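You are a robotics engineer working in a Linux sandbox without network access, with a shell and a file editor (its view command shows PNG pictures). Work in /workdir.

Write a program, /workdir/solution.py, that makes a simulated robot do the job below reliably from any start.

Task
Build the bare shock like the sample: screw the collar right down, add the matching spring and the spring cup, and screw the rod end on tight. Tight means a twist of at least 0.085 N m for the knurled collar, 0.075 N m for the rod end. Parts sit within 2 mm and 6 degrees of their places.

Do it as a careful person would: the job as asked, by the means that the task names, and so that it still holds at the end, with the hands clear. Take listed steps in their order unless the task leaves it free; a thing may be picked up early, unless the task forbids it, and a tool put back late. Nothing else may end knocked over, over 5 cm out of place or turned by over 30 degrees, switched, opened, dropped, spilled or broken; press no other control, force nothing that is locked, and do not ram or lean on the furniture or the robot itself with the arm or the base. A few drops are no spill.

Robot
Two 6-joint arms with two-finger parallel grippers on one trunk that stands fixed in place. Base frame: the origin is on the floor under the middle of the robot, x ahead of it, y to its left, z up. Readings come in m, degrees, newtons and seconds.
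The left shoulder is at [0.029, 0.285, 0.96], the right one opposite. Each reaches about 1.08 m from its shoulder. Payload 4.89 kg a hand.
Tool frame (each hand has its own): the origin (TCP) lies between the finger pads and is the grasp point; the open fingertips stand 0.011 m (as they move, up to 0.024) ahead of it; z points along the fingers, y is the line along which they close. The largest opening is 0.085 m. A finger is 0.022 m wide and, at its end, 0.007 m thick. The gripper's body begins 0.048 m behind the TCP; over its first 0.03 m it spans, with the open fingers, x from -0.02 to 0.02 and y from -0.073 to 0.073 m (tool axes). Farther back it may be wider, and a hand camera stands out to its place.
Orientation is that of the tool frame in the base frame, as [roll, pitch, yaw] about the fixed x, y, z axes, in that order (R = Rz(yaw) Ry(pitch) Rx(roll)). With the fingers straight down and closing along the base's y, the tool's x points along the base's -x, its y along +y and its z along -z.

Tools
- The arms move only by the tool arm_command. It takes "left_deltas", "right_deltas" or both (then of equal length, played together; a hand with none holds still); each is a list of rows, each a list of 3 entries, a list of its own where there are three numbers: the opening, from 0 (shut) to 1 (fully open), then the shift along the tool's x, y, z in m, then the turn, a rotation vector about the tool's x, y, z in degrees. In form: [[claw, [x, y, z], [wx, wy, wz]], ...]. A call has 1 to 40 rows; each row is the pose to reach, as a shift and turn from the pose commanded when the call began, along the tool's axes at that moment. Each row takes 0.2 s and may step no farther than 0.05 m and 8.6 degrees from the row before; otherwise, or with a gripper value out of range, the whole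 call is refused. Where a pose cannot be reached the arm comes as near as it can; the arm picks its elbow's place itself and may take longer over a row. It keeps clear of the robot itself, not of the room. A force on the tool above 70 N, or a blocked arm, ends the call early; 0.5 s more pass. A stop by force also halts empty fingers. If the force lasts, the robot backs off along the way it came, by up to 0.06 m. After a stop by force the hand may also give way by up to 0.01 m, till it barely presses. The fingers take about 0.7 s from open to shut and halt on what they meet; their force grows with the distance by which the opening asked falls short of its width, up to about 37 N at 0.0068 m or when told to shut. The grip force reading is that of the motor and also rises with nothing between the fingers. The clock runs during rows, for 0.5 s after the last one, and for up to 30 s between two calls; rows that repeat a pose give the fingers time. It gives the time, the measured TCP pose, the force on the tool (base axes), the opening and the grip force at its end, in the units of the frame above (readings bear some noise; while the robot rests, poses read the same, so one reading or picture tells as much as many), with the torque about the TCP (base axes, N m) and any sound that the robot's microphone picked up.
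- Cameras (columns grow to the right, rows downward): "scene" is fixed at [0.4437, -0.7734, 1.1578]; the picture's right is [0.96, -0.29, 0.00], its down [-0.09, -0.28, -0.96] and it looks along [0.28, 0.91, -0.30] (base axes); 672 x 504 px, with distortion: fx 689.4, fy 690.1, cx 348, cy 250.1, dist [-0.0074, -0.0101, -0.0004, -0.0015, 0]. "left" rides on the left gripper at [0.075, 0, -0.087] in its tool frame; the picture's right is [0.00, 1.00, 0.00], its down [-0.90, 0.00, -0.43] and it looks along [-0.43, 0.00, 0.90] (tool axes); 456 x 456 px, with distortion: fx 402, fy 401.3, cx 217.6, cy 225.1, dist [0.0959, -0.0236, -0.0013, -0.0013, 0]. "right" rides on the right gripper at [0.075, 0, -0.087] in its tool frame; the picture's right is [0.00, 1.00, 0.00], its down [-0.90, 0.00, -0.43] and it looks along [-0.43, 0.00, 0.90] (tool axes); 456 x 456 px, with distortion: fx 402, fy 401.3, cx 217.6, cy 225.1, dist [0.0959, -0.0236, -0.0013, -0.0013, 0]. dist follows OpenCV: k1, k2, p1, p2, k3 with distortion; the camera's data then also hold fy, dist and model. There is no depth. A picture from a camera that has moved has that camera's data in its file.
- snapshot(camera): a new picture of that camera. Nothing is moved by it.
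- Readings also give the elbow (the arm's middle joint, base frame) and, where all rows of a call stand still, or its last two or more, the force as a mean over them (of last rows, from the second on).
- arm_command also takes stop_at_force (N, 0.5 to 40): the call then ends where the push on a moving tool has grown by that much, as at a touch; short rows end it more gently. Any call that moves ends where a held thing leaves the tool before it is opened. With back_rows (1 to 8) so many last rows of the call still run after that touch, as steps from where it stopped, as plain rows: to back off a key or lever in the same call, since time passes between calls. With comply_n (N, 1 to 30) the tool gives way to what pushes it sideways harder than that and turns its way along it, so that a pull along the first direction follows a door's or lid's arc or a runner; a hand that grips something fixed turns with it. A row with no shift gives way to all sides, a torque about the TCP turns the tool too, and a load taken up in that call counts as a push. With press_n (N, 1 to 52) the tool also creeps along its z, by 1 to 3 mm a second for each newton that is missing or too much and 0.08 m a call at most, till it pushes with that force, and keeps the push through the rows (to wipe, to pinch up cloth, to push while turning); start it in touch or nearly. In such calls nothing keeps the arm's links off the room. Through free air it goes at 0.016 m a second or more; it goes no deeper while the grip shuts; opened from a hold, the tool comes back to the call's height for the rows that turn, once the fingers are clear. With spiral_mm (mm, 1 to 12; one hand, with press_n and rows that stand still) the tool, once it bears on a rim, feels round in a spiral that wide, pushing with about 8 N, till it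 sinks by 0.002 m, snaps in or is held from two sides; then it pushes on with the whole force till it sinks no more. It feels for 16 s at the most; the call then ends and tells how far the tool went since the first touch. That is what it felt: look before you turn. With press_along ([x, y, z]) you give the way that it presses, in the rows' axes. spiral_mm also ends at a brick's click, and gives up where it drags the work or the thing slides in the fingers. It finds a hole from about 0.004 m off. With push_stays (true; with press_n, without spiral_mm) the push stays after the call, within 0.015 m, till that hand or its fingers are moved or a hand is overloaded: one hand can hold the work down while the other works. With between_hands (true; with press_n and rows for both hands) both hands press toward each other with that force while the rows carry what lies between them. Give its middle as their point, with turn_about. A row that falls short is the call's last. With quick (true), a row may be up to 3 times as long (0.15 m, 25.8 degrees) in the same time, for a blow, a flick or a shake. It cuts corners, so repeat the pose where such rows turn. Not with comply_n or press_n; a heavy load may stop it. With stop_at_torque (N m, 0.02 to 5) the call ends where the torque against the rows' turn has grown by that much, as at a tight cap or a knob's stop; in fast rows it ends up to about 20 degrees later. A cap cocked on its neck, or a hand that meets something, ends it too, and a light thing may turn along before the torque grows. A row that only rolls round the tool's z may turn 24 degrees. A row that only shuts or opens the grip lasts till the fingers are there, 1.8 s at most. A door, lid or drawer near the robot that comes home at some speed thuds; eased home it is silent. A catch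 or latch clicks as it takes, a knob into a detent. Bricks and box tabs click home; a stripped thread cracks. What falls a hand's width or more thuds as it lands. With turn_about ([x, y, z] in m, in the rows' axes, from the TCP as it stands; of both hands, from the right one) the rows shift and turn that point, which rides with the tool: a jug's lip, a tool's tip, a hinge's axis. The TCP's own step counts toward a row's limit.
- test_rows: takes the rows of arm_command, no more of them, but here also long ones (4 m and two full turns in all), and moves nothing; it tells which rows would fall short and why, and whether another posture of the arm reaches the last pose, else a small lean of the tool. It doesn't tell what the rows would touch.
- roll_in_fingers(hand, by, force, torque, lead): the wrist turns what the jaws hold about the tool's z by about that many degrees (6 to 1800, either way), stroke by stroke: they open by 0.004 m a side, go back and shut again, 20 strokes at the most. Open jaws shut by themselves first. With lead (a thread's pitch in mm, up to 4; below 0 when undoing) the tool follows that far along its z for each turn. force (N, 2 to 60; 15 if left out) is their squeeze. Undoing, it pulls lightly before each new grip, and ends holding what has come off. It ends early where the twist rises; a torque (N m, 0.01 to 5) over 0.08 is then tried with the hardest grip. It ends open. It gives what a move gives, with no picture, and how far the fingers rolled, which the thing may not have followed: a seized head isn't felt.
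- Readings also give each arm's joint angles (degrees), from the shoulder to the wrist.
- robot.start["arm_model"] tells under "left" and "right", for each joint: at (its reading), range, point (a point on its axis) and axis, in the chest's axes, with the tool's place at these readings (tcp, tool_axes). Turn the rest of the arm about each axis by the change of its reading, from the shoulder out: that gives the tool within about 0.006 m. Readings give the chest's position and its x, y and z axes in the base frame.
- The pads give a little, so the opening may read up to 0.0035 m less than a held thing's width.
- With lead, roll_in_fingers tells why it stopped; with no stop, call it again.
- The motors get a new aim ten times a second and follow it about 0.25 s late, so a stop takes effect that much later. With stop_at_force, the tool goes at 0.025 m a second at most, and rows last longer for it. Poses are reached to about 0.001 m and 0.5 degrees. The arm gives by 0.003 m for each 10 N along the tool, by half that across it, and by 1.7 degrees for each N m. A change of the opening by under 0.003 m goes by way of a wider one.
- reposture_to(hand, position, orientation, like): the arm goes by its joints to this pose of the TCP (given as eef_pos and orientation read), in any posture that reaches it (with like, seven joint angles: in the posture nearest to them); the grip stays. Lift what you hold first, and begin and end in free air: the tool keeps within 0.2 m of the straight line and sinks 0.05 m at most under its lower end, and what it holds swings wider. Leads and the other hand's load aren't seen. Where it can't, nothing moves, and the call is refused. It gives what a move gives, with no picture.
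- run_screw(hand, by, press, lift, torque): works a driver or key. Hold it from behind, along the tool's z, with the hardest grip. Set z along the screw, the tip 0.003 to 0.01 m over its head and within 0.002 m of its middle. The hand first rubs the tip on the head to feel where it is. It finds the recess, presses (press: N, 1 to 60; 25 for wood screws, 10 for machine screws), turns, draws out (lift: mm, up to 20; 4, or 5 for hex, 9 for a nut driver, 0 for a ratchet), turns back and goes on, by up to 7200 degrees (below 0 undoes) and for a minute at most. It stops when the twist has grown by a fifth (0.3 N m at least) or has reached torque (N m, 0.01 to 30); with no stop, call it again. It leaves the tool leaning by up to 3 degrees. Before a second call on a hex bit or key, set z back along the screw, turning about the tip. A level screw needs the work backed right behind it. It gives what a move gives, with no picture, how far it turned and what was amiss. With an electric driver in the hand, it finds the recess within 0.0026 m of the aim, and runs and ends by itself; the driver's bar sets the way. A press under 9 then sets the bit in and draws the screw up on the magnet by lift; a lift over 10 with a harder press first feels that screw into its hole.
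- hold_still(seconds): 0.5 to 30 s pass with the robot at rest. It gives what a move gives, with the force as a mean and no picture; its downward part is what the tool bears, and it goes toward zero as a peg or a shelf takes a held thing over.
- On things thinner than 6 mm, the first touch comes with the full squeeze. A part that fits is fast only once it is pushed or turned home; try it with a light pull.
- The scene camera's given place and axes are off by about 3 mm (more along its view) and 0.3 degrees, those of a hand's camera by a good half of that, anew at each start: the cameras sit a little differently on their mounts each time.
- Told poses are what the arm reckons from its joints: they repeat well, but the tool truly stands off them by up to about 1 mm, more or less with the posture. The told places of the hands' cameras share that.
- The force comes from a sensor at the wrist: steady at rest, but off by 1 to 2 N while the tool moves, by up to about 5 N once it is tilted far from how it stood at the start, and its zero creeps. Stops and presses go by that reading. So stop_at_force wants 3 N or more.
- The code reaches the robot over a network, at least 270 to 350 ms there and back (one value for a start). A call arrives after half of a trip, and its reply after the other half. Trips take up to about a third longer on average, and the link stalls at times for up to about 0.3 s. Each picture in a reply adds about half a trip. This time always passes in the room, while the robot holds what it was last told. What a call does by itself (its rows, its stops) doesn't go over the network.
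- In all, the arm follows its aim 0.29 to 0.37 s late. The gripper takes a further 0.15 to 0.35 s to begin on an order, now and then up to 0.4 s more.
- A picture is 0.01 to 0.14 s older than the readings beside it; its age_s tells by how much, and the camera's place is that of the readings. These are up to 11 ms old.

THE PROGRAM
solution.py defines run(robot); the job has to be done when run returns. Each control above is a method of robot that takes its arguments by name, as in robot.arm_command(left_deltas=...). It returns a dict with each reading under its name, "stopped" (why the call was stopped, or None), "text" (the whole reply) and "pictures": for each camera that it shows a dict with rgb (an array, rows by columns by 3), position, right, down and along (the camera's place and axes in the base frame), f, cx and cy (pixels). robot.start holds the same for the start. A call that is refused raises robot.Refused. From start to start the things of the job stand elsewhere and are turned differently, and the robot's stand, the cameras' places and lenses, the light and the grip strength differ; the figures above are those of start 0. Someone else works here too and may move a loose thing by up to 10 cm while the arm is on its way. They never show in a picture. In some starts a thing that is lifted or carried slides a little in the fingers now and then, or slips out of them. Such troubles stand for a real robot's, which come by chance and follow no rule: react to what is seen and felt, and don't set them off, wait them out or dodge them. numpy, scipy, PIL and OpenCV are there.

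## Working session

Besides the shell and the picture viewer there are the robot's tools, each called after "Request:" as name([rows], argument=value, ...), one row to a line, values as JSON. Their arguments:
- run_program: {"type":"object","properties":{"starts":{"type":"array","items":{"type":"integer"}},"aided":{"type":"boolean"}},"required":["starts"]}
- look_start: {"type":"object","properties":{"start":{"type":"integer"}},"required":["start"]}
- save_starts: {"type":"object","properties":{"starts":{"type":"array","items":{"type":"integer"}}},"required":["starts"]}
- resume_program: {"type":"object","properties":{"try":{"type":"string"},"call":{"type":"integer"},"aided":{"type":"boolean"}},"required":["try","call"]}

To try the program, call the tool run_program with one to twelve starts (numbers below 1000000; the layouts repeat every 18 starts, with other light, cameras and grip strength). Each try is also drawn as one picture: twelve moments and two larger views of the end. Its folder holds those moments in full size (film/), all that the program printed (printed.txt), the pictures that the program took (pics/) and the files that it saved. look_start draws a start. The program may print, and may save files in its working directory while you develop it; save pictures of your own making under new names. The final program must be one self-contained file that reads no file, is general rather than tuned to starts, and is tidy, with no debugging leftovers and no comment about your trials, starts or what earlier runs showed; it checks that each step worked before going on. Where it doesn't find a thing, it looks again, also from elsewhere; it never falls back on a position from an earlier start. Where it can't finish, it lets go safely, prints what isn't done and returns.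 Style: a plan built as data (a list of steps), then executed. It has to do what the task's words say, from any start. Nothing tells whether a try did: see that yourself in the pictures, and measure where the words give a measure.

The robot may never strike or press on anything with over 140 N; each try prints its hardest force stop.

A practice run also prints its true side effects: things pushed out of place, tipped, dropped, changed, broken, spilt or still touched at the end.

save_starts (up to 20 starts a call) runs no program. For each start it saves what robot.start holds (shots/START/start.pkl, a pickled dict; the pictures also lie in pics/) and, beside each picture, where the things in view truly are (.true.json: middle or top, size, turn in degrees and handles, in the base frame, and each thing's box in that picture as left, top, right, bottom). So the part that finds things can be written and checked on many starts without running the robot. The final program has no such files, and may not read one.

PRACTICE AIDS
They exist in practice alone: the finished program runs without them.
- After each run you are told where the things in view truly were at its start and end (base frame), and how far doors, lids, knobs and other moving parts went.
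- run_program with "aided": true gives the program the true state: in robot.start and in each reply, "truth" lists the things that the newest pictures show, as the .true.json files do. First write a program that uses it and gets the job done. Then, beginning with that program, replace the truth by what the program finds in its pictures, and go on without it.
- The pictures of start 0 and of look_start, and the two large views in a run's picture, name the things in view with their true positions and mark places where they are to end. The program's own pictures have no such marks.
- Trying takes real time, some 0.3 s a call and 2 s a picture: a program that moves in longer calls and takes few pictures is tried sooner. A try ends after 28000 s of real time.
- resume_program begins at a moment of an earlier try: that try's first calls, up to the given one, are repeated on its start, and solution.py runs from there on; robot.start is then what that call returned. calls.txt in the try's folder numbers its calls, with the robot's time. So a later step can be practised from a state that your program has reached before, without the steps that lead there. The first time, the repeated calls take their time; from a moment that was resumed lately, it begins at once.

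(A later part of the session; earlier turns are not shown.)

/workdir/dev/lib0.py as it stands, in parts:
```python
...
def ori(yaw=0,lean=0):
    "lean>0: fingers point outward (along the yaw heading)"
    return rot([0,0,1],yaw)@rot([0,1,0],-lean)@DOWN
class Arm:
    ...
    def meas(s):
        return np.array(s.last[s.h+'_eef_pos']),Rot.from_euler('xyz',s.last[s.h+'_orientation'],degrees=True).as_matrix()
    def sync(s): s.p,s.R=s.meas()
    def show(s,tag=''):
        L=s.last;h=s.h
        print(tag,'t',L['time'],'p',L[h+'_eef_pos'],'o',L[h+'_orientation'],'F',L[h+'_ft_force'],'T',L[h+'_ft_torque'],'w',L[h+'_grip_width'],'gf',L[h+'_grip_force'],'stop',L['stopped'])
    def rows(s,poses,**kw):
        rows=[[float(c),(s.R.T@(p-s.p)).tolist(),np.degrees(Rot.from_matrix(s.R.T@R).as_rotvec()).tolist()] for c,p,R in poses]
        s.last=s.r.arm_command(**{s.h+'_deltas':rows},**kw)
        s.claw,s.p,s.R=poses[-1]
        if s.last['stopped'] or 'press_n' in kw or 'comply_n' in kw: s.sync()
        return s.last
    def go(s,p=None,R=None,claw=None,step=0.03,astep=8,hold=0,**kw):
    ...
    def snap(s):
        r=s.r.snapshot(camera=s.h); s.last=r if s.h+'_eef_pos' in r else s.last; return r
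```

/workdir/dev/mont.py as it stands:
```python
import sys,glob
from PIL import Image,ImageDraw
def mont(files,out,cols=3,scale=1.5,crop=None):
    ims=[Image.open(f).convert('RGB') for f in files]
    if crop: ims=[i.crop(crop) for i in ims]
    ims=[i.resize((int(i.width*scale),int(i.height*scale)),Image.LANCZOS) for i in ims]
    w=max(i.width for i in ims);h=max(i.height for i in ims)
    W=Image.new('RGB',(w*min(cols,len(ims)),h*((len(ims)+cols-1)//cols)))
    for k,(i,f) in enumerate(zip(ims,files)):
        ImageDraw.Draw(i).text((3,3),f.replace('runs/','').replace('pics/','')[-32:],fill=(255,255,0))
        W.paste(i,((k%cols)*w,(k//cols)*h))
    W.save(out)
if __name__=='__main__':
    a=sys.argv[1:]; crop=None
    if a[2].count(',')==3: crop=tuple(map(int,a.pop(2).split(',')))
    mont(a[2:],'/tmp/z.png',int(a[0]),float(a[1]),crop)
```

View /tmp/z.png

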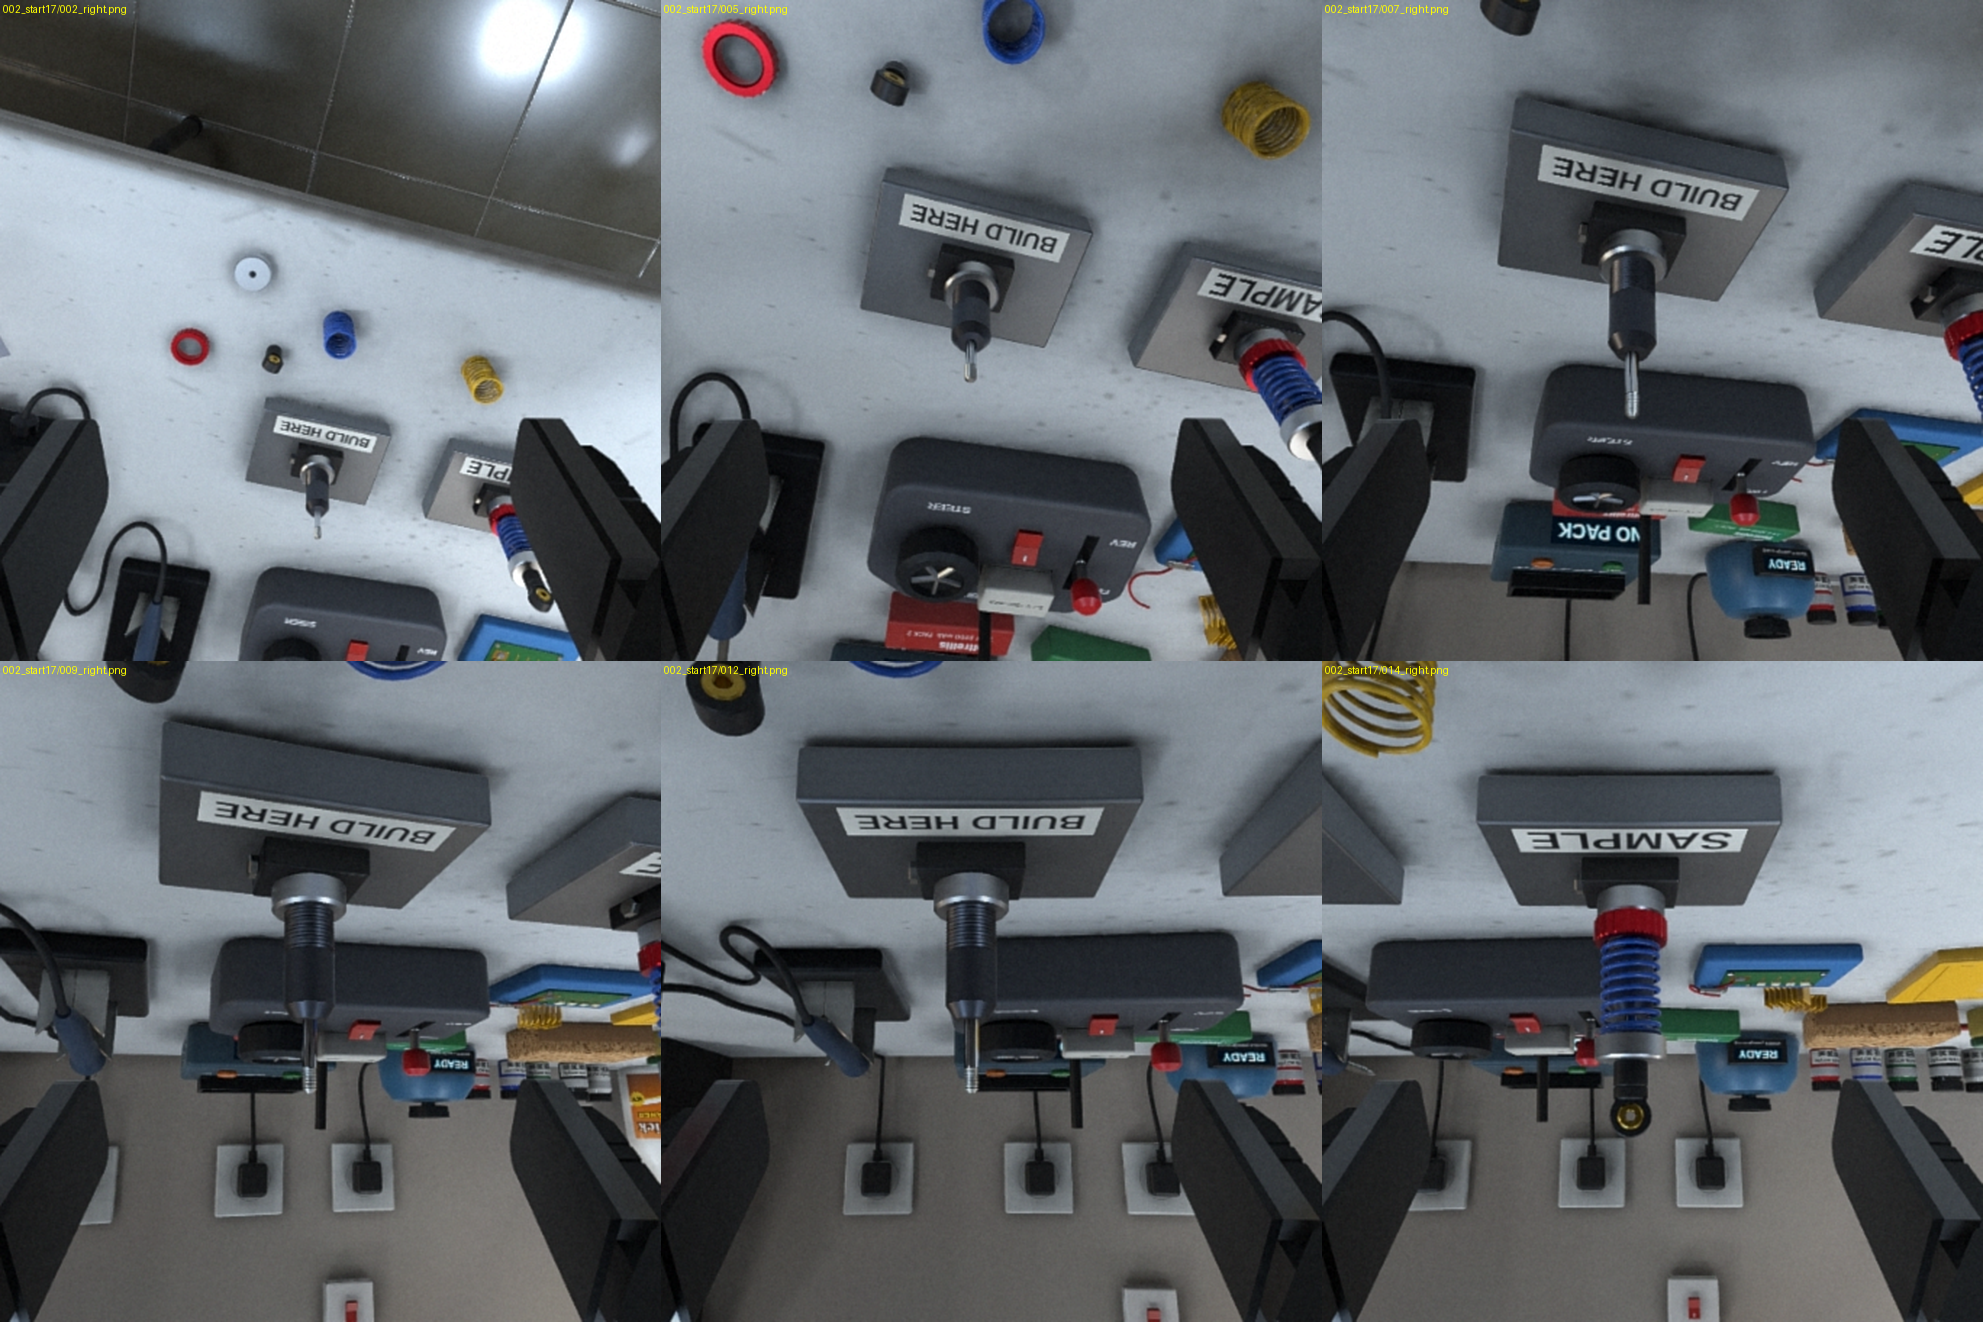

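```bash
cd /workdir; cat > dev/cam.py <<'E'
import numpy as np, json, cv2
from PIL import Image
class Cam:
    def __init__(s,d):
        s.p=np.array(d['position'],float); M=np.array([d['right'],d['down'],d['along']],float)
        u,_,v=np.linalg.svd(M); s.M=u@v
        s.f=d['f'];s.fy=d.get('fy',s.f);s.cx=d['cx'];s.cy=d['cy'];s.dist=np.array(d.get('dist',[0]*5),float); s.rgb=d['rgb']
    def proj(s,P):
        Q=(np.asarray(P,float)-s.p)@s.M.T; x=Q[...,0]/Q[...,2];y=Q[...,1]/Q[...,2];r=x*x+y*y
        k1,k2,p1,p2,k3=s.dist;g=1+r*(k1+r*(k2+r*k3))
        return np.stack([s.f*(x*g+2*p1*x*y+p2*(r+2*x*x))+s.cx,s.fy*(y*g+p1*(r+2*y*y)+2*p2*x*y)+s.cy],-1)
    def ray(s,uv):
        K=np.array([[s.f,0,s.cx],[0,s.fy,s.cy],[0,0,1]])
        n=cv2.undistortPoints(np.array(uv,float).reshape(-1,1,2),K,s.dist).reshape(-1,2)
        d=np.c_[n,np.ones(len(n))]@s.M; d/=np.linalg.norm(d,axis=1)[:,None]
        return d[0] if np.ndim(uv)==1 else d
    def at(s,uv,z):
        d=s.ray(uv); return s.p+d*((z-s.p[2])/d[...,2:3] if d.ndim>1 else (z-s.p[2])/d[2])
def load(f):
    d=json.load(open(f.replace('.png','.json'))); d['rgb']=np.array(Image.open(f).convert('RGB')); return Cam(d)
def tri(cs,uvs):
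    A=np.zeros((3,3));b=np.zeros(3)
    for c,uv in zip(cs,uvs):
        d=c.ray(uv);Pm=np.eye(3)-np.outer(d,d);A+=Pm;b+=Pm@c.p
    return np.linalg.solve(A,b)
def side(c,xy,z0=.735,z1=.855,w=.02,k=8000,grid=True):
    n=np.array(xy)-c.p[:2];n/=np.linalg.norm(n);t=np.array([n[1],-n[0]])
    a,z=np.meshgrid(np.arange(-w,w,1/k),np.arange(z1,z0,-1/k))
    P=np.stack([xy[0]+a*t[0],xy[1]+a*t[1],z],-1);uv=c.proj(P).astype(np.float32)
    im=cv2.remap(c.rgb,uv[...,0],uv[...,1],cv2.INTER_CUBIC)
    im=(255*(im/255.)**.7).astype(np.uint8)
    if grid:
        for zz in np.arange(np.ceil(z0*200)/200,z1,.005):
            y=int(round((z1-zz)*k));cv2.line(im,(0,y),(40,y),(255,255,0),1);cv2.putText(im,'%d'%round(zz*1000),(0,y-2),0,.4,(255,255,0))
        for aa in np.arange(-.015,.016,.005): x=int(round((aa+w)*k));cv2.line(im,(x,0),(x,12),(255,255,0),1)
    return im
E
python3 -c "
import sys;sys.path.insert(0,'dev')
from cam import *
cs=[load(f'runs/002_start17/pics/{n}_right.png') for n in ['002','005','007','009','012','014','017']]
uv=np.array([[318,537],[970-661,378],[1632-1322,414],[310,1090-661],[972-661,1090-661]])/1.45
P=tri(cs[:5],uv);print(P,[ (c.proj(P)-u).round(1) for c,u in zip(cs,uv)])
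ims=[side(cs[i],P[:2]) for i in (3,4)]+[side(cs[i],P[:2]+[0,.135]) for i in (5,6)]
Image.fromarray(np.hstack(ims)).save('/tmp/z.png')
"
```

```text
[ 0.92655995 -0.03113915  0.8282991 ] [array([0.1, 0.6]), array([ 0.8, -0.5]), array([-0.2, -0.5]), array([-0.3,  0.2]), array([-0.6, -0.2])]
```

View /tmp/z.png

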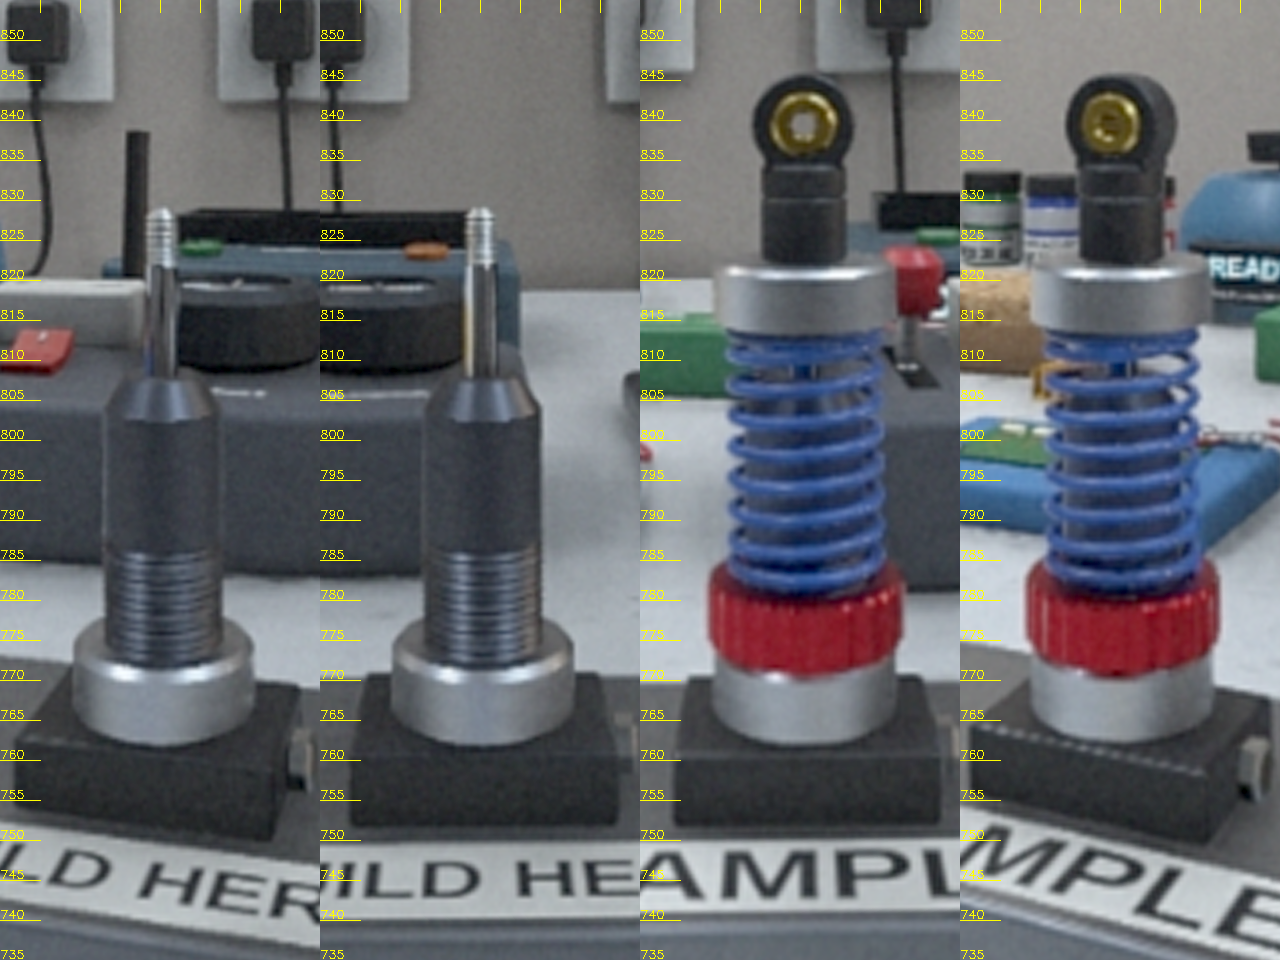

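```bash
cd /workdir; cat > dev/e2.py <<'E'
def run(robot):
    a=Arm(robot,'right')
    S=np.array([.826,-.03]); C=np.array([.851,-.107])
    a.go([.78,-.11,.92],ori(0,0),claw=.3)
    a.go([.79,-.11,.775],hold=2); a.show('above')
    a.go([.79,-.11,.755],step=.001,stop_at_force=4); a.show('touch table')
    robot.hold_still(seconds=.5)
    a.go([.79,-.11,.90],claw=.5)
    a.go([*S,.90]); a.go([*S,.815],hold=2); a.show('around body'); a.snap()
    a.go(claw=0); a.go(hold=3); a.show('grip body'); a.snap()
    p0=a.p.copy()
    for d in (.0005,.001,.0015,.002,.003):
        a.go(p0+[0,d,0],hold=3); a.show(f'push {d}')
    a.go(p0,hold=3); a.show('back')
    for d in (2,4,8):
        a.go(R=ori(-d,0),hold=3); a.show(f'twist {d}')
    a.go(R=ori(0,0),hold=3); a.show('back')
    a.go(claw=.5,hold=3); a.show('open'); print([t for t in a.snap()['truth'] if t['name']=='shock stand'])
    a.go([*S,.90]); a.go([*C,.88]); a.go([*C,.80]);a.snap(); a.go([*C,.7655],hold=2); a.show('at collar'); a.snap()
    a.go(claw=.2); a.go(hold=2); a.show('grip'); a.snap()
    a.go([*C,.865]); a.go([*S,.865],hold=2); a.show('over'); a.snap()
    a.go([*S,.84],hold=2); a.show('over'); a.snap()
    a.go([*S,.80],step=.001,stop_at_force=4); a.show('down'); a.snap()
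    a.go(hold=3); a.show('rest')
    for k in range(3):
        r=robot.roll_in_fingers(hand='right',by=360,lead=1.25,force=15,torque=.1); a.last=r; a.sync(); a.show('roll'); print(r['text'].split('\n')[-3:], [k for k in r if 'left' not in k])
        print([t for t in a.snap()['truth'] if t['name']=='knurled collar'])
    robot.snapshot(camera='scene')
E
cat dev/lib0.py dev/e2.py > solution.py
```

```text
(no output)
```

Request:
run_program(starts=[0], aided=true)

```text
start 0: the program ran to its end; ended at 149 s after 47 calls; force stops 0; side effects: none; picture: runs/003_start0/film.png
truly, at the start (base frame, m): blue coil spring middle [0.749, -0.038, 0.756], turned -113.0 degrees; spring cup middle [0.715, -0.083, 0.745], turned -104.0 degrees; knurled collar middle [0.851, -0.107, 0.744], turned -81.0 degrees; rod end middle [0.749, -0.149, 0.752], turned 161.0 degrees; yellow coil spring middle [0.737, 0.058, 0.756], turned -20.0 degrees; sample shock middle [0.826, 0.105, 0.794], turned -90.0 degrees; left tow shackle middle [0.772, -0.36, 0.827], turned to 0.0 degrees (shut 0.0, open 100.0); left front truck wheel middle [0.704, -0.456, 0.793], turned to 0.0 degrees (shut 0.0, open 360.0); right tow shackle middle [0.828, -0.36, 0.827], turned to 0.0 degrees (shut 0.0, open 100.0); shock stand middle [0.826, -0.03, 0.785], turned -90.0 degrees; temperature dial middle [0.862, -0.302, 0.816], turned to 0.0 degrees (shut 0.0, open 240.0); sandpaper sheet middle [0.783, -0.296, 0.741], its own corners [[0.806, -0.244, 0.74], [0.727, -0.287, 0.74], [0.76, -0.348, 0.74], [0.839, -0.306, 0.74]], 100% lying open; throttle lever middle [0.99, 0.079, 0.796], slid to -0.0 (shut -0.022, open 0.022); model truck middle [0.8, -0.61, 0.834], turned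 -90.0 degrees; transmitter power switch middle [0.978, 0.042, 0.78], turned to -12.0 degrees (shut -12.0, open 12.0); soldering station switch middle [0.844, -0.254, 0.762], turned to -12.0 degrees (shut -12.0, open 12.0)
truly, at the end (base frame, m): blue coil spring middle [0.749, -0.038, 0.756], turned -113.0 degrees; spring cup middle [0.715, -0.083, 0.745], turned -104.0 degrees; knurled collar middle [0.825, -0.03, 0.785], turned 150.0 degrees; rod end middle [0.749, -0.149, 0.752], turned 161.0 degrees; shock stand middle [0.825, -0.03, 0.785], turned -85.0 degrees; yellow coil spring middle [0.737, 0.058, 0.756], turned -20.0 degrees; sample shock middle [0.826, 0.105, 0.794], turned -90.0 degrees; transmitter power switch middle [0.978, 0.042, 0.78], turned to -12.0 degrees (shut -12.0, open 12.0); steering wheel middle [0.996, -0.005, 0.789], turned to -0.0 degrees (shut -35.0, open 35.0); radio transmitter middle [1.007, 0.036, 0.788], turned -86.0 degrees; throttle lever middle [0.99, 0.079, 0.796], slid to -0.0 (shut -0.022, open 0.022); iron cord middle [0.934, -0.175, 0.748]; transmitter battery middle [1.013, 0.045, 0.786], turned -86.0 degrees; soldering iron middle [1.052, -0.115, 0.788], turned -90.0 degrees; iron stand middle [1.04, -0.115, 0.767], turned -90.0 degrees; soldering station middle [0.967, -0.3, 0.794], turned -90.0 degrees
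truly, parts that move: left tow shackle turns from 0 (shut) to 100 (open) degrees: 0 at the start, 0 to 0 on the way, 0 at the end; left front truck wheel turns from 0 (shut) to 360 (open) degrees: 0 at the start, 0 to 0 on the way, 0 at the end; right tow shackle turns from 0 (shut) to 100 (open) degrees: 0 at the start, 0 to 0 on the way, 0 at the end; temperature dial turns from 0 (shut) to 240 (open) degrees: 0 at the start, 0 to 0 on the way, 0 at the end; throttle lever slides from -22 (shut) to 22 (open) mm: -0 at the start, -0 to -0 on the way, -0 at the end; transmitter power switch turns from -12 (shut) to 12 (open) degrees: -12 at the start, -12 to -12 on the way, -12 at the end; soldering station switch turns from -12 (shut) to 12 (open) degrees: -12 at the start, -12 to -12 on the way, -12 at the end; steering wheel turns from -35 (shut) to 35 (open) degrees: -0 at the start, -0 to -0 on the way, -0 at the end
9] o [179.9, 0.1, -179.9] F [0.2, -0.1, 0.3] T [0.0, 0.02, 0.01] w 0.0248 gf 36.3 stop None
down t 69.2 p [0.8253, -0.0301, 0.8294] o [179.9, 0.1, -179.9] F [-0.9, -0.3, 0.7] T [-0.05, 0.03, 0.0] w 0.0248 gf 36.8 stop stopped in row 15 (right hand): the force on the tool changed by as much as was asked; the commanded pose now lies on the row's line, as far along as the tool got
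rest t 71.6 p [0.8259, -0.0304, 0.83] o [179.9, 0.0, -179.9] F [-2.7, -0.2, 1.4] T [0.03, 0.02, 0.0] w 0.0248 gf 36.1 stop None
roll t 94.2 p [0.8259, -0.0298, 0.8336] o [-179.9, 0.0, -130.3] F [2.3, 0.3, 0.2] T [0.02, 0.07, -0.01] w 0.004 gf 33.5 stop the grip shut on nothing
['fingers rolled: 130.0', 'strokes: 2', 'stopped: the grip shut on nothing'] ['stopped', 'text', 'time', 'right_eef_pos', 'right_orientation', 'right_ft_force', 'right_mean force', 'right_ft_torque', 'right_grip_width', 'right_grip_force', 'right_joint angles', 'right_elbow', 'chest position', 'chest axes', 'fingers rolled', 'strokes', 'truth', 'pictures']
[{'name': 'knurled collar', 'centre': [0.825, -0.03, 0.785], 'size': [0.025, 0.025, 0.008], 'yaw': 150.0, 'tilt': 0, 'foot_top_z': [0.781, 0.789]}]
roll t 116.8 p [0.8254, -0.0307, 0.8336] o [179.9, 0.0, 49.7] F [0.3, -0.5, -0.3] T [0.06, 0.05, -0.02] w 0.0128 gf 0.0 stop None
['chest axes: [[1.0, 0.0, 0.0], [0.0, 1.0, 0.0], [0.0, 0.0, 1.0]]', 'fingers rolled: 360.0', 'strokes: 3'] ['stopped', 'text', 'time', 'right_eef_pos', 'right_orientation', 'right_ft_force', 'right_mean force', 'right_ft_torque', 'right_grip_width', 'right_grip_force', 'right_joint angles', 'right_elbow', 'chest position', 'chest axes', 'fingers rolled', 'strokes', 'truth', 'pictures']
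[{'name': 'knurled collar', 'centre': [0.825, -0.03, 0.785], 'size': [0.025, 0.025, 0.008], 'yaw': 150.0, 'tilt': 0, 'foot_top_z': [0.781, 0.789]}]
roll t 148.2 p [0.8254, -0.0309, 0.8336] o [-179.9, 0.0, 49.9] F [0.0, -0.1, 0.1] T [0.01, -0.02, 0.01] w 0.0128 gf 0.1 stop None
['chest axes: [[1.0, 0.0, 0.0], [0.0, 1.0, 0.0], [0.0, 0.0, 1.0]]', 'fingers rolled: 360.0', 'strokes: 3'] ['stopped', 'text', 'time', 'right_eef_pos', 'right_orientation', 'right_ft_force', 'right_mean force', 'right_ft_torque', 'right_grip_width', 'right_grip_force', 'right_joint angles', 'right_elbow', 'chest position', 'chest axes', 'fingers rolled', 'strokes', 'truth', 'pictures']
[{'name': 'knurled collar', 'centre': [0.825, -0.03, 0.785], 'size': [0.025, 0.025, 0.008], 'yaw': 150.0, 'tilt': 0, 'foot_top_z': [0.781, 0.789]}]
```

```bash
cd /workdir; head -20 runs/003_start0/printed.txt | cut -c1-220; ls runs/003_start0/pics/*.png | tr '\n' ' '; python3 dev/mont.py 4 1 $(ls runs/003_start0/pics/*_right.png | sed -n 2,9p)
```

```text
above t 5.9 p [0.7897, -0.1101, 0.7749] o [-180.0, 0.0, -180.0] F [0.4, -0.1, 0.6] T [0.0, 0.06, 0.0] w 0.0259 gf 0.0 stop None
touch table t 9.8 p [0.7898, -0.11, 0.7642] o [-180.0, 0.0, -180.0] F [0.6, 0.3, 1.0] T [-0.05, 0.09, 0.01] w 0.0259 gf 0.1 stop stopped in row 15 (right hand): the force on the tool changed by as much as was asked; the 
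around body t 19.0 p [0.8264, -0.0306, 0.8155] o [-180.0, 0.0, -180.0] F [0.3, -0.5, 0.4] T [0.05, 0.04, 0.0] w 0.0429 gf 0.0 stop None
grip body t 23.3 p [0.8264, -0.0308, 0.8155] o [-180.0, 0.0, -180.0] F [0.2, -1.2, 0.6] T [0.0, -0.11, 0.02] w 0.0152 gf 36.7 stop None
push 0.0005 t 25.8 p [0.8264, -0.0308, 0.8155] o [-180.0, 0.1, -180.0] F [1.7, -3.3, 0.4] T [-0.06, -0.01, 0.01] w 0.0152 gf 36.9 stop None
push 0.001 t 27.7 p [0.8264, -0.0308, 0.8155] o [-180.0, 0.1, 179.9] F [2.0, -3.2, 0.5] T [-0.04, 0.0, -0.01] w 0.0152 gf 37.2 stop None
push 0.0015 t 29.5 p [0.8263, -0.0305, 0.8156] o [-179.8, 0.1, 179.9] F [0.6, -5.6, 0.9] T [-0.06, 0.06, -0.01] w 0.0152 gf 36.7 stop None
push 0.002 t 31.4 p [0.8263, -0.0305, 0.8156] o [-179.9, 0.1, 179.9] F [0.6, -5.4, 1.0] T [-0.07, 0.05, -0.01] w 0.0152 gf 37.3 stop None
push 0.003 t 33.3 p [0.8265, -0.0292, 0.8154] o [-179.8, 0.1, 179.9] F [-0.6, -6.0, 2.4] T [-0.13, 0.08, 0.01] w 0.0152 gf 36.8 stop None
back t 35.1 p [0.8264, -0.0293, 0.8153] o [-179.9, 0.1, 179.9] F [2.2, 1.9, 0.4] T [-0.06, 0.03, -0.01] w 0.0152 gf 36.9 stop None
twist 2 t 37.1 p [0.8262, -0.0294, 0.8153] o [179.9, 0.1, 178.2] F [1.1, 2.3, 0.3] T [0.09, -0.01, 0.14] w 0.0152 gf 37.4 stop None
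twist 4 t 39.0 p [0.8263, -0.0294, 0.8153] o [179.9, 0.1, 176.3] F [0.6, 0.4, 0.3] T [-0.13, -0.01, 0.12] w 0.0152 gf 36.5 stop None
twist 8 t 40.8 p [0.8263, -0.0294, 0.8153] o [179.9, 0.1, 172.3] F [0.3, -0.3, 1.3] T [0.01, 0.06, 0.07] w 0.0152 gf 37.0 stop None
back t 42.7 p [0.8259, -0.0302, 0.8151] o [180.0, 0.1, 179.5] F [-0.5, 1.1, 0.8] T [-0.12, 0.0, -0.15] w 0.0152 gf 36.7 stop None
open t 45.2 p [0.8259, -0.0302, 0.8151] o [180.0, 0.1, 180.0] F [0.4, 0.3, 0.9] T [-0.05, 0.06, 0.01] w 0.0429 gf 0.0 stop None
[{'name': 'shock stand', 'centre': [0.825, -0.03, 0.785], 'size': [0.09, 0.064, 0.09], 'yaw': -85.0, 'tilt': 0, 'foot_top_z': [0.74, 0.83]}]
at collar t 53.2 p [0.8513, -0.1082, 0.7658] o [179.9, 0.1, 180.0] F [0.2, -3.3, 2.4] T [0.03, 0.03, 0.03] w 0.0424 gf 0.0 stop None
grip t 58.0 p [0.8505, -0.107, 0.7654] o [179.9, 0.1, -179.9] F [0.5, -0.1, 0.3] T [-0.01, 0.07, 0.01] w 0.0248 gf 36.3 stop None
over t 62.5 p [0.8262, -0.0295, 0.8649] o [179.9, 0.1, -179.9] F [0.4, 0.4, 0.5] T [-0.07, 0.05, 0.0] w 0.0248 gf 36.1 stop None
over t 64.8 p [0.8262, -0.0297, 0.8399] o [179.9, 0.1, -179.9] F [0.2, -0.1, 0.3] T [0.0, 0.02, 0.01] w 0.0248 gf 36.3 stop None
runs/003_start0/pics/000_left.png runs/003_start0/pics/000_right.png runs/003_start0/pics/000_scene.png runs/003_start0/pics/011_right.png runs/003_start0/pics/014_right.png runs/003_start0/pics/030_right.png runs/003_start0/pics/035_right.png runs/003_start0/pics/037_right.png runs/003_start0/pics/041_right.png runs/003_start0/pics/045_right.png runs/003_start0/pics/047_right.png runs/003_start0/pics/050_right.png runs/003_start0/pics/054_right.png runs/003_start0/pics/057_right.png runs/003_start0/pics/060_right.png runs/003_start0/pics/061_scene.png 
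```

View /tmp/z.png

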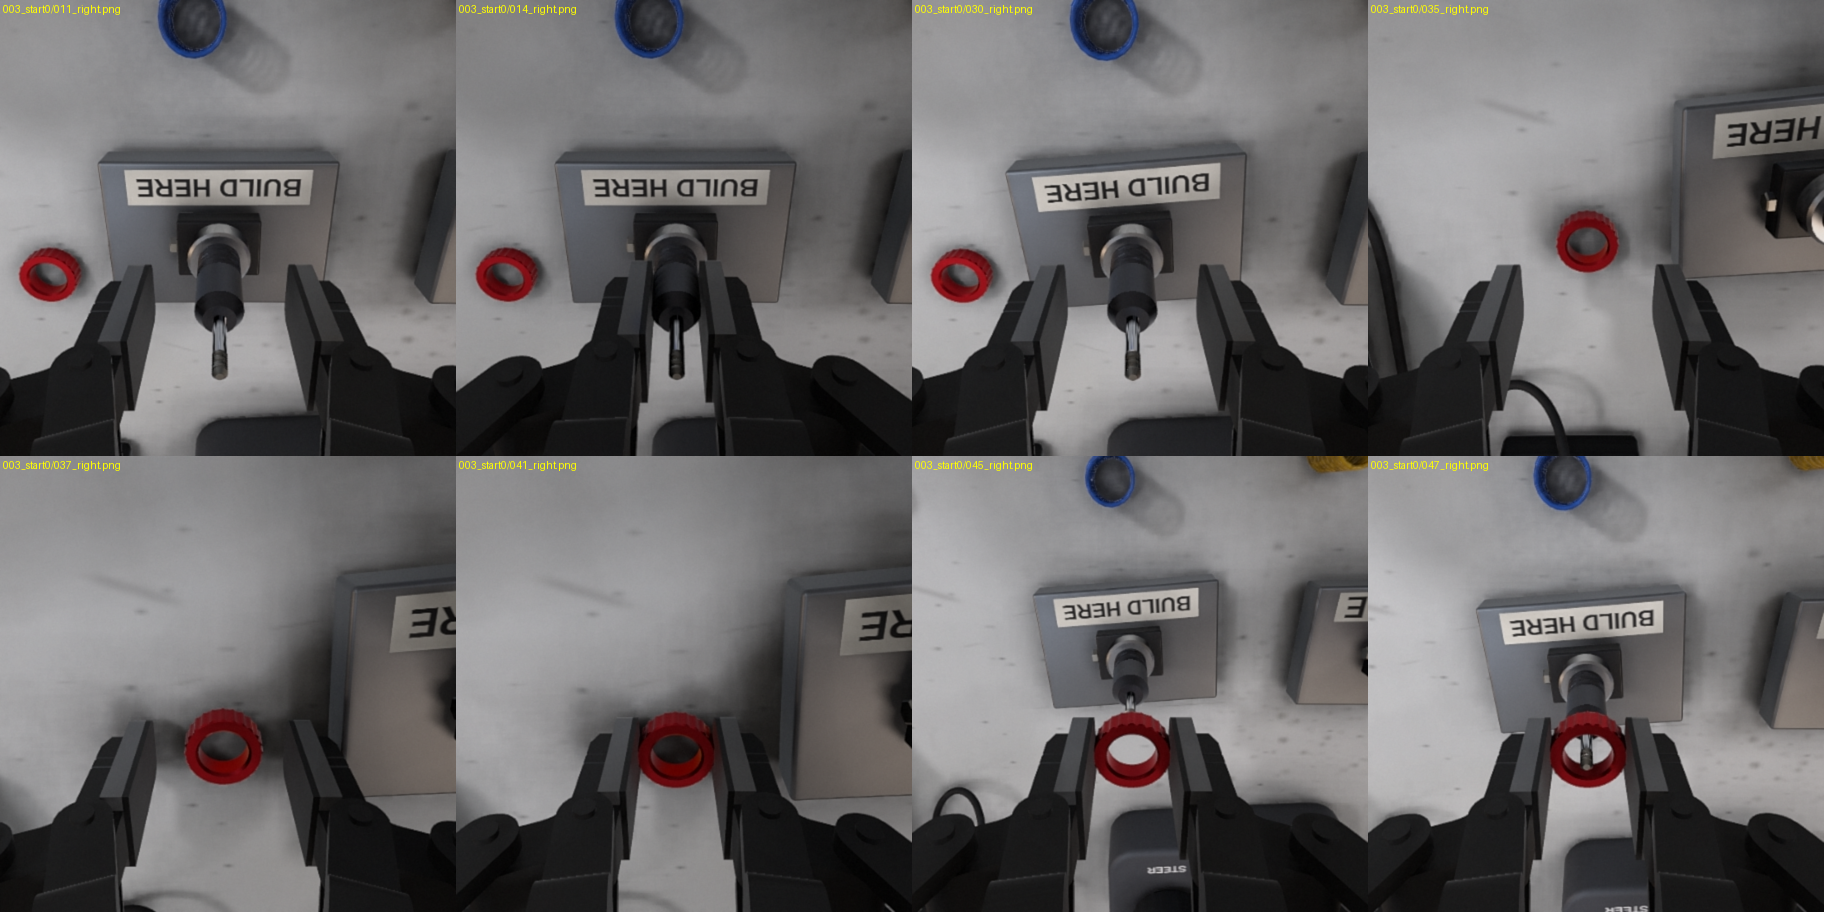

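```bash
cd /workdir; cat >> dev/lib0.py <<'E'
TIP=.024
def pose(Q,yaw,lean,gx=0.):
    R=ori(yaw,lean); return np.array(Q,float)-R@[gx,0,TIP],R
def tru(r,*names):
    return [(t['name'],t['centre'],t['yaw'],t['tilt'],t['foot_top_z']) for t in r['truth'] if t['name'] in names]
def fine(a,p,R,n=4,tol=.00015,verbose=False):
    a.go(p,R,hold=1)
    for i in range(n):
        m,Rm=a.meas(); g=np.array([0,0,TIP]); e=(p+R@g)-(m+Rm@g)
        if verbose: print('   err',(e*1000).round(2),np.degrees(Rot.from_matrix(R@Rm.T).as_rotvec()).round(2))
        if np.abs(e[:2]).max()<tol: break
        a.go(a.p+e,hold=1)
def swing(a,Q,y0,y1,lean,gx,claw,dz=0,pre=0,step=8,**kw):
    n=int(np.ceil(abs(y1-y0)/step))
    P=[(claw,a.p,a.R)]*pre+[(claw,*pose(np.array(Q)+[0,0,dz*k/n],y0+(y1-y0)*k/n,lean,gx)) for k in range(1,n+1)]
    return a.rows(P,**kw)
E
cat > dev/e3.py <<'E'
def run(robot):
    a=Arm(robot,'right')
    S=np.array([.826,-.03]); C=np.array([.851,-.107])
    a.go([.78,-.11,.92],ori(0,13),claw=.45)
    a.go(*pose([*C,.80],60,13,.003)); fine(a,*pose([*C,.7425],60,13,.003),verbose=True); a.snap()
    a.go(claw=.2,hold=2); a.show('grip'); a.snap()
    a.go(a.p+[0,0,.10]); fine(a,*pose([*S,.84],20,13,.003),verbose=True); a.snap()
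    fine(a,*pose([*S,.815],20,13,.003),verbose=True); a.snap()
    a.go(a.p-[0,0,.04],step=.001,stop_at_force=4); a.show('down'); print(tru(a.snap(),'knurled collar','shock stand'))
    a.go(claw=.42,hold=1); a.show('open')
    z=.780
    a.go(*pose([*S,z],65,20))
    for k in range(26):
        a.go(claw=.22); 
        swing(a,[*S,z],65,-25,20,0,.22,dz=-.0003,stop_at_torque=.08); a.show(f'turn {k}')
        st=a.last['stopped']
        yaw=np.degrees(np.arctan2(-a.R[0,1],a.R[1,1]))
        a.go(claw=.42)
        r=swing(a,[*S,z],yaw,65,20,0,.42)
        if k%4==0 or st: r=a.snap()
        T=tru(r,'knurled collar','shock stand'); print(T)
        z=max(.7745,z-.0003)
E
cat dev/lib0.py dev/e3.py > solution.py
```

```text
(no output)
```

Request:
run_program(starts=[0], aided=true)

```text
start 0: the program ran to its end; ended at 294 s after 157 calls; force stops 0; side effects: none; picture: runs/004_start0/film.png
truly, at the start (base frame, m): blue coil spring middle [0.749, -0.038, 0.756], turned -113.0 degrees; spring cup middle [0.715, -0.083, 0.745], turned -104.0 degrees; knurled collar middle [0.851, -0.107, 0.744], turned -81.0 degrees; rod end middle [0.749, -0.149, 0.752], turned 161.0 degrees; yellow coil spring middle [0.737, 0.058, 0.756], turned -20.0 degrees; sample shock middle [0.826, 0.105, 0.794], turned -90.0 degrees; left tow shackle middle [0.772, -0.36, 0.827], turned to 0.0 degrees (shut 0.0, open 100.0); left front truck wheel middle [0.704, -0.456, 0.793], turned to 0.0 degrees (shut 0.0, open 360.0); right tow shackle middle [0.828, -0.36, 0.827], turned to 0.0 degrees (shut 0.0, open 100.0); shock stand middle [0.826, -0.03, 0.785], turned -90.0 degrees; temperature dial middle [0.862, -0.302, 0.816], turned to 0.0 degrees (shut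 0.0, open 240.0); sandpaper sheet middle [0.783, -0.296, 0.741], its own corners [[0.806, -0.244, 0.74], [0.727, -0.287, 0.74], [0.76, -0.348, 0.74], [0.839, -0.306, 0.74]], 100% lying open; throttle lever middle [0.99, 0.079, 0.796], slid to -0.0 (shut -0.022, open 0.022); model truck middle [0.8, -0.61, 0.834], turned -90.0 degrees; transmitter power switch middle [0.978, 0.042, 0.78], turned to -12.0 degrees (shut -12.0, open 12.0); soldering station switch middle [0.844, -0.254, 0.762], turned to -12.0 degrees (shut -12.0, open 12.0)
truly, at the end (base frame, m): blue coil spring middle [0.749, -0.038, 0.756], turned -113.0 degrees; spring cup middle [0.715, -0.083, 0.745], turned -104.0 degrees; knurled collar middle [0.825, -0.03, 0.781], turned 155.0 degrees; rod end middle [0.749, -0.149, 0.752], turned 161.0 degrees; shock stand middle [0.825, -0.03, 0.785], turned -91.0 degrees; yellow coil spring middle [0.737, 0.058, 0.756], turned -20.0 degrees; sample shock middle [0.826, 0.105, 0.794], turned -90.0 degrees; transmitter power switch middle [0.978, 0.042, 0.78], turned to -12.0 degrees (shut -12.0, open 12.0); steering wheel middle [0.996, -0.005, 0.789], turned to -0.0 degrees (shut -35.0, open 35.0); iron cord middle [0.934, -0.175, 0.748]; radio transmitter middle [1.007, 0.036, 0.788], turned -86.0 degrees; throttle lever middle [0.99, 0.079, 0.796], slid to -0.0 (shut -0.022, open 0.022); transmitter battery middle [1.013, 0.045, 0.786], turned -86.0 degrees; soldering iron middle [1.052, -0.115, 0.788], turned -90.0 degrees; iron stand middle [1.04, -0.115, 0.767], turned -90.0 degrees; soldering station middle [0.967, -0.3, 0.794], turned -90.0 degrees
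truly, parts that move: left tow shackle turns from 0 (shut) to 100 (open) degrees: 0 at the start, 0 to 0 on the way, 0 at the end; left front truck wheel turns from 0 (shut) to 360 (open) degrees: 0 at the start, 0 to 0 on the way, 0 at the end; right tow shackle turns from 0 (shut) to 100 (open) degrees: 0 at the start, 0 to 0 on the way, 0 at the end; temperature dial turns from 0 (shut) to 240 (open) degrees: 0 at the start, 0 to 0 on the way, 0 at the end; throttle lever slides from -22 (shut) to 22 (open) mm: -0 at the start, -0 to -0 on the way, -0 at the end; transmitter power switch turns from -12 (shut) to 12 (open) degrees: -12 at the start, -12 to -12 on the way, -12 at the end; soldering station switch turns from -12 (shut) to 12 (open) degrees: -12 at the start, -12 to -12 on the way, -12 at the end; steering wheel turns from -35 (shut) to 35 (open) degrees: -0 at the start, -0 to -0 on the way, -0 at the end
 stopped in row 7 (right hand): the torque grew by the amount asked; the commanded pose is now the measured one
[('knurled collar', [0.825, -0.03, 0.782], 122.0, 0, [0.778, 0.786]), ('shock stand', [0.825, -0.03, 0.785], -91.0, 0, [0.74, 0.83])]
turn 20 t 237.6 p [0.8181, -0.0323, 0.7967] o [-180.0, 20.2, -167.9] F [1.1, -3.9, 0.1] T [0.39, 0.16, 0.12] w 0.0248 gf 21.8 stop stopped in row 8 (right hand): the torque grew by the amount asked; the commanded pose is now the measured one
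[('knurled collar', [0.825, -0.03, 0.782], 68.0, 0, [0.778, 0.786]), ('shock stand', [0.825, -0.03, 0.785], -91.0, 0, [0.74, 0.83])]
turn 21 t 247.4 p [0.8188, -0.0341, 0.7972] o [180.0, 20.1, -154.4] F [1.6, -3.8, 0.5] T [0.37, 0.26, 0.13] w 0.0248 gf 22.2 stop stopped in row 6 (right hand): the torque grew by the amount asked; the commanded pose is now the measured one
[('knurled collar', [0.825, -0.03, 0.782], 29.0, 0, [0.778, 0.786]), ('shock stand', [0.825, -0.03, 0.785], -91.0, 0, [0.74, 0.83])]
turn 22 t 258.0 p [0.8182, -0.0311, 0.7971] o [-179.7, 20.3, -176.2] F [2.8, -3.7, -0.1] T [0.31, 0.21, 0.13] w 0.0248 gf 22.3 stop stopped in row 9 (right hand): the torque grew by the amount asked; the commanded pose is now the measured one
[('knurled collar', [0.825, -0.03, 0.782], -32.0, 0, [0.778, 0.786]), ('shock stand', [0.825, -0.03, 0.785], -91.0, 0, [0.74, 0.83])]
turn 23 t 268.3 p [0.8179, -0.0313, 0.7968] o [179.9, 20.1, -177.1] F [2.1, -5.7, 0.2] T [0.55, 0.19, 0.16] w 0.0248 gf 21.7 stop stopped in row 9 (right hand): the torque grew by the amount asked; the commanded pose is now the measured one
[('knurled collar', [0.825, -0.03, 0.781], -95.0, 0, [0.777, 0.785]), ('shock stand', [0.825, -0.03, 0.785], -91.0, 0, [0.74, 0.83])]
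turn 24 t 278.4 p [0.8187, -0.0329, 0.7969] o [-179.8, 20.0, -160.8] F [2.3, -4.5, -0.1] T [0.37, 0.17, 0.11] w 0.0248 gf 21.9 stop stopped in row 7 (right hand): the torque grew by the amount asked; the commanded pose is now the measured one
[('knurled collar', [0.825, -0.03, 0.781], -141.0, 0, [0.777, 0.785]), ('shock stand', [0.825, -0.03, 0.785], -91.0, 0, [0.74, 0.83])]
turn 25 t 288.8 p [0.8183, -0.0308, 0.797] o [-179.9, 19.9, 180.0] F [2.6, -4.5, 0.0] T [0.42, 0.23, 0.11] w 0.0248 gf 22.9 stop stopped in row 10 (right hand): the torque grew by the amount asked; the commanded pose is now the measured one
[('knurled collar', [0.825, -0.03, 0.781], 155.0, 0, [0.777, 0.785]), ('shock stand', [0.825, -0.03, 0.785], -91.0, 0, [0.74, 0.83])]
```

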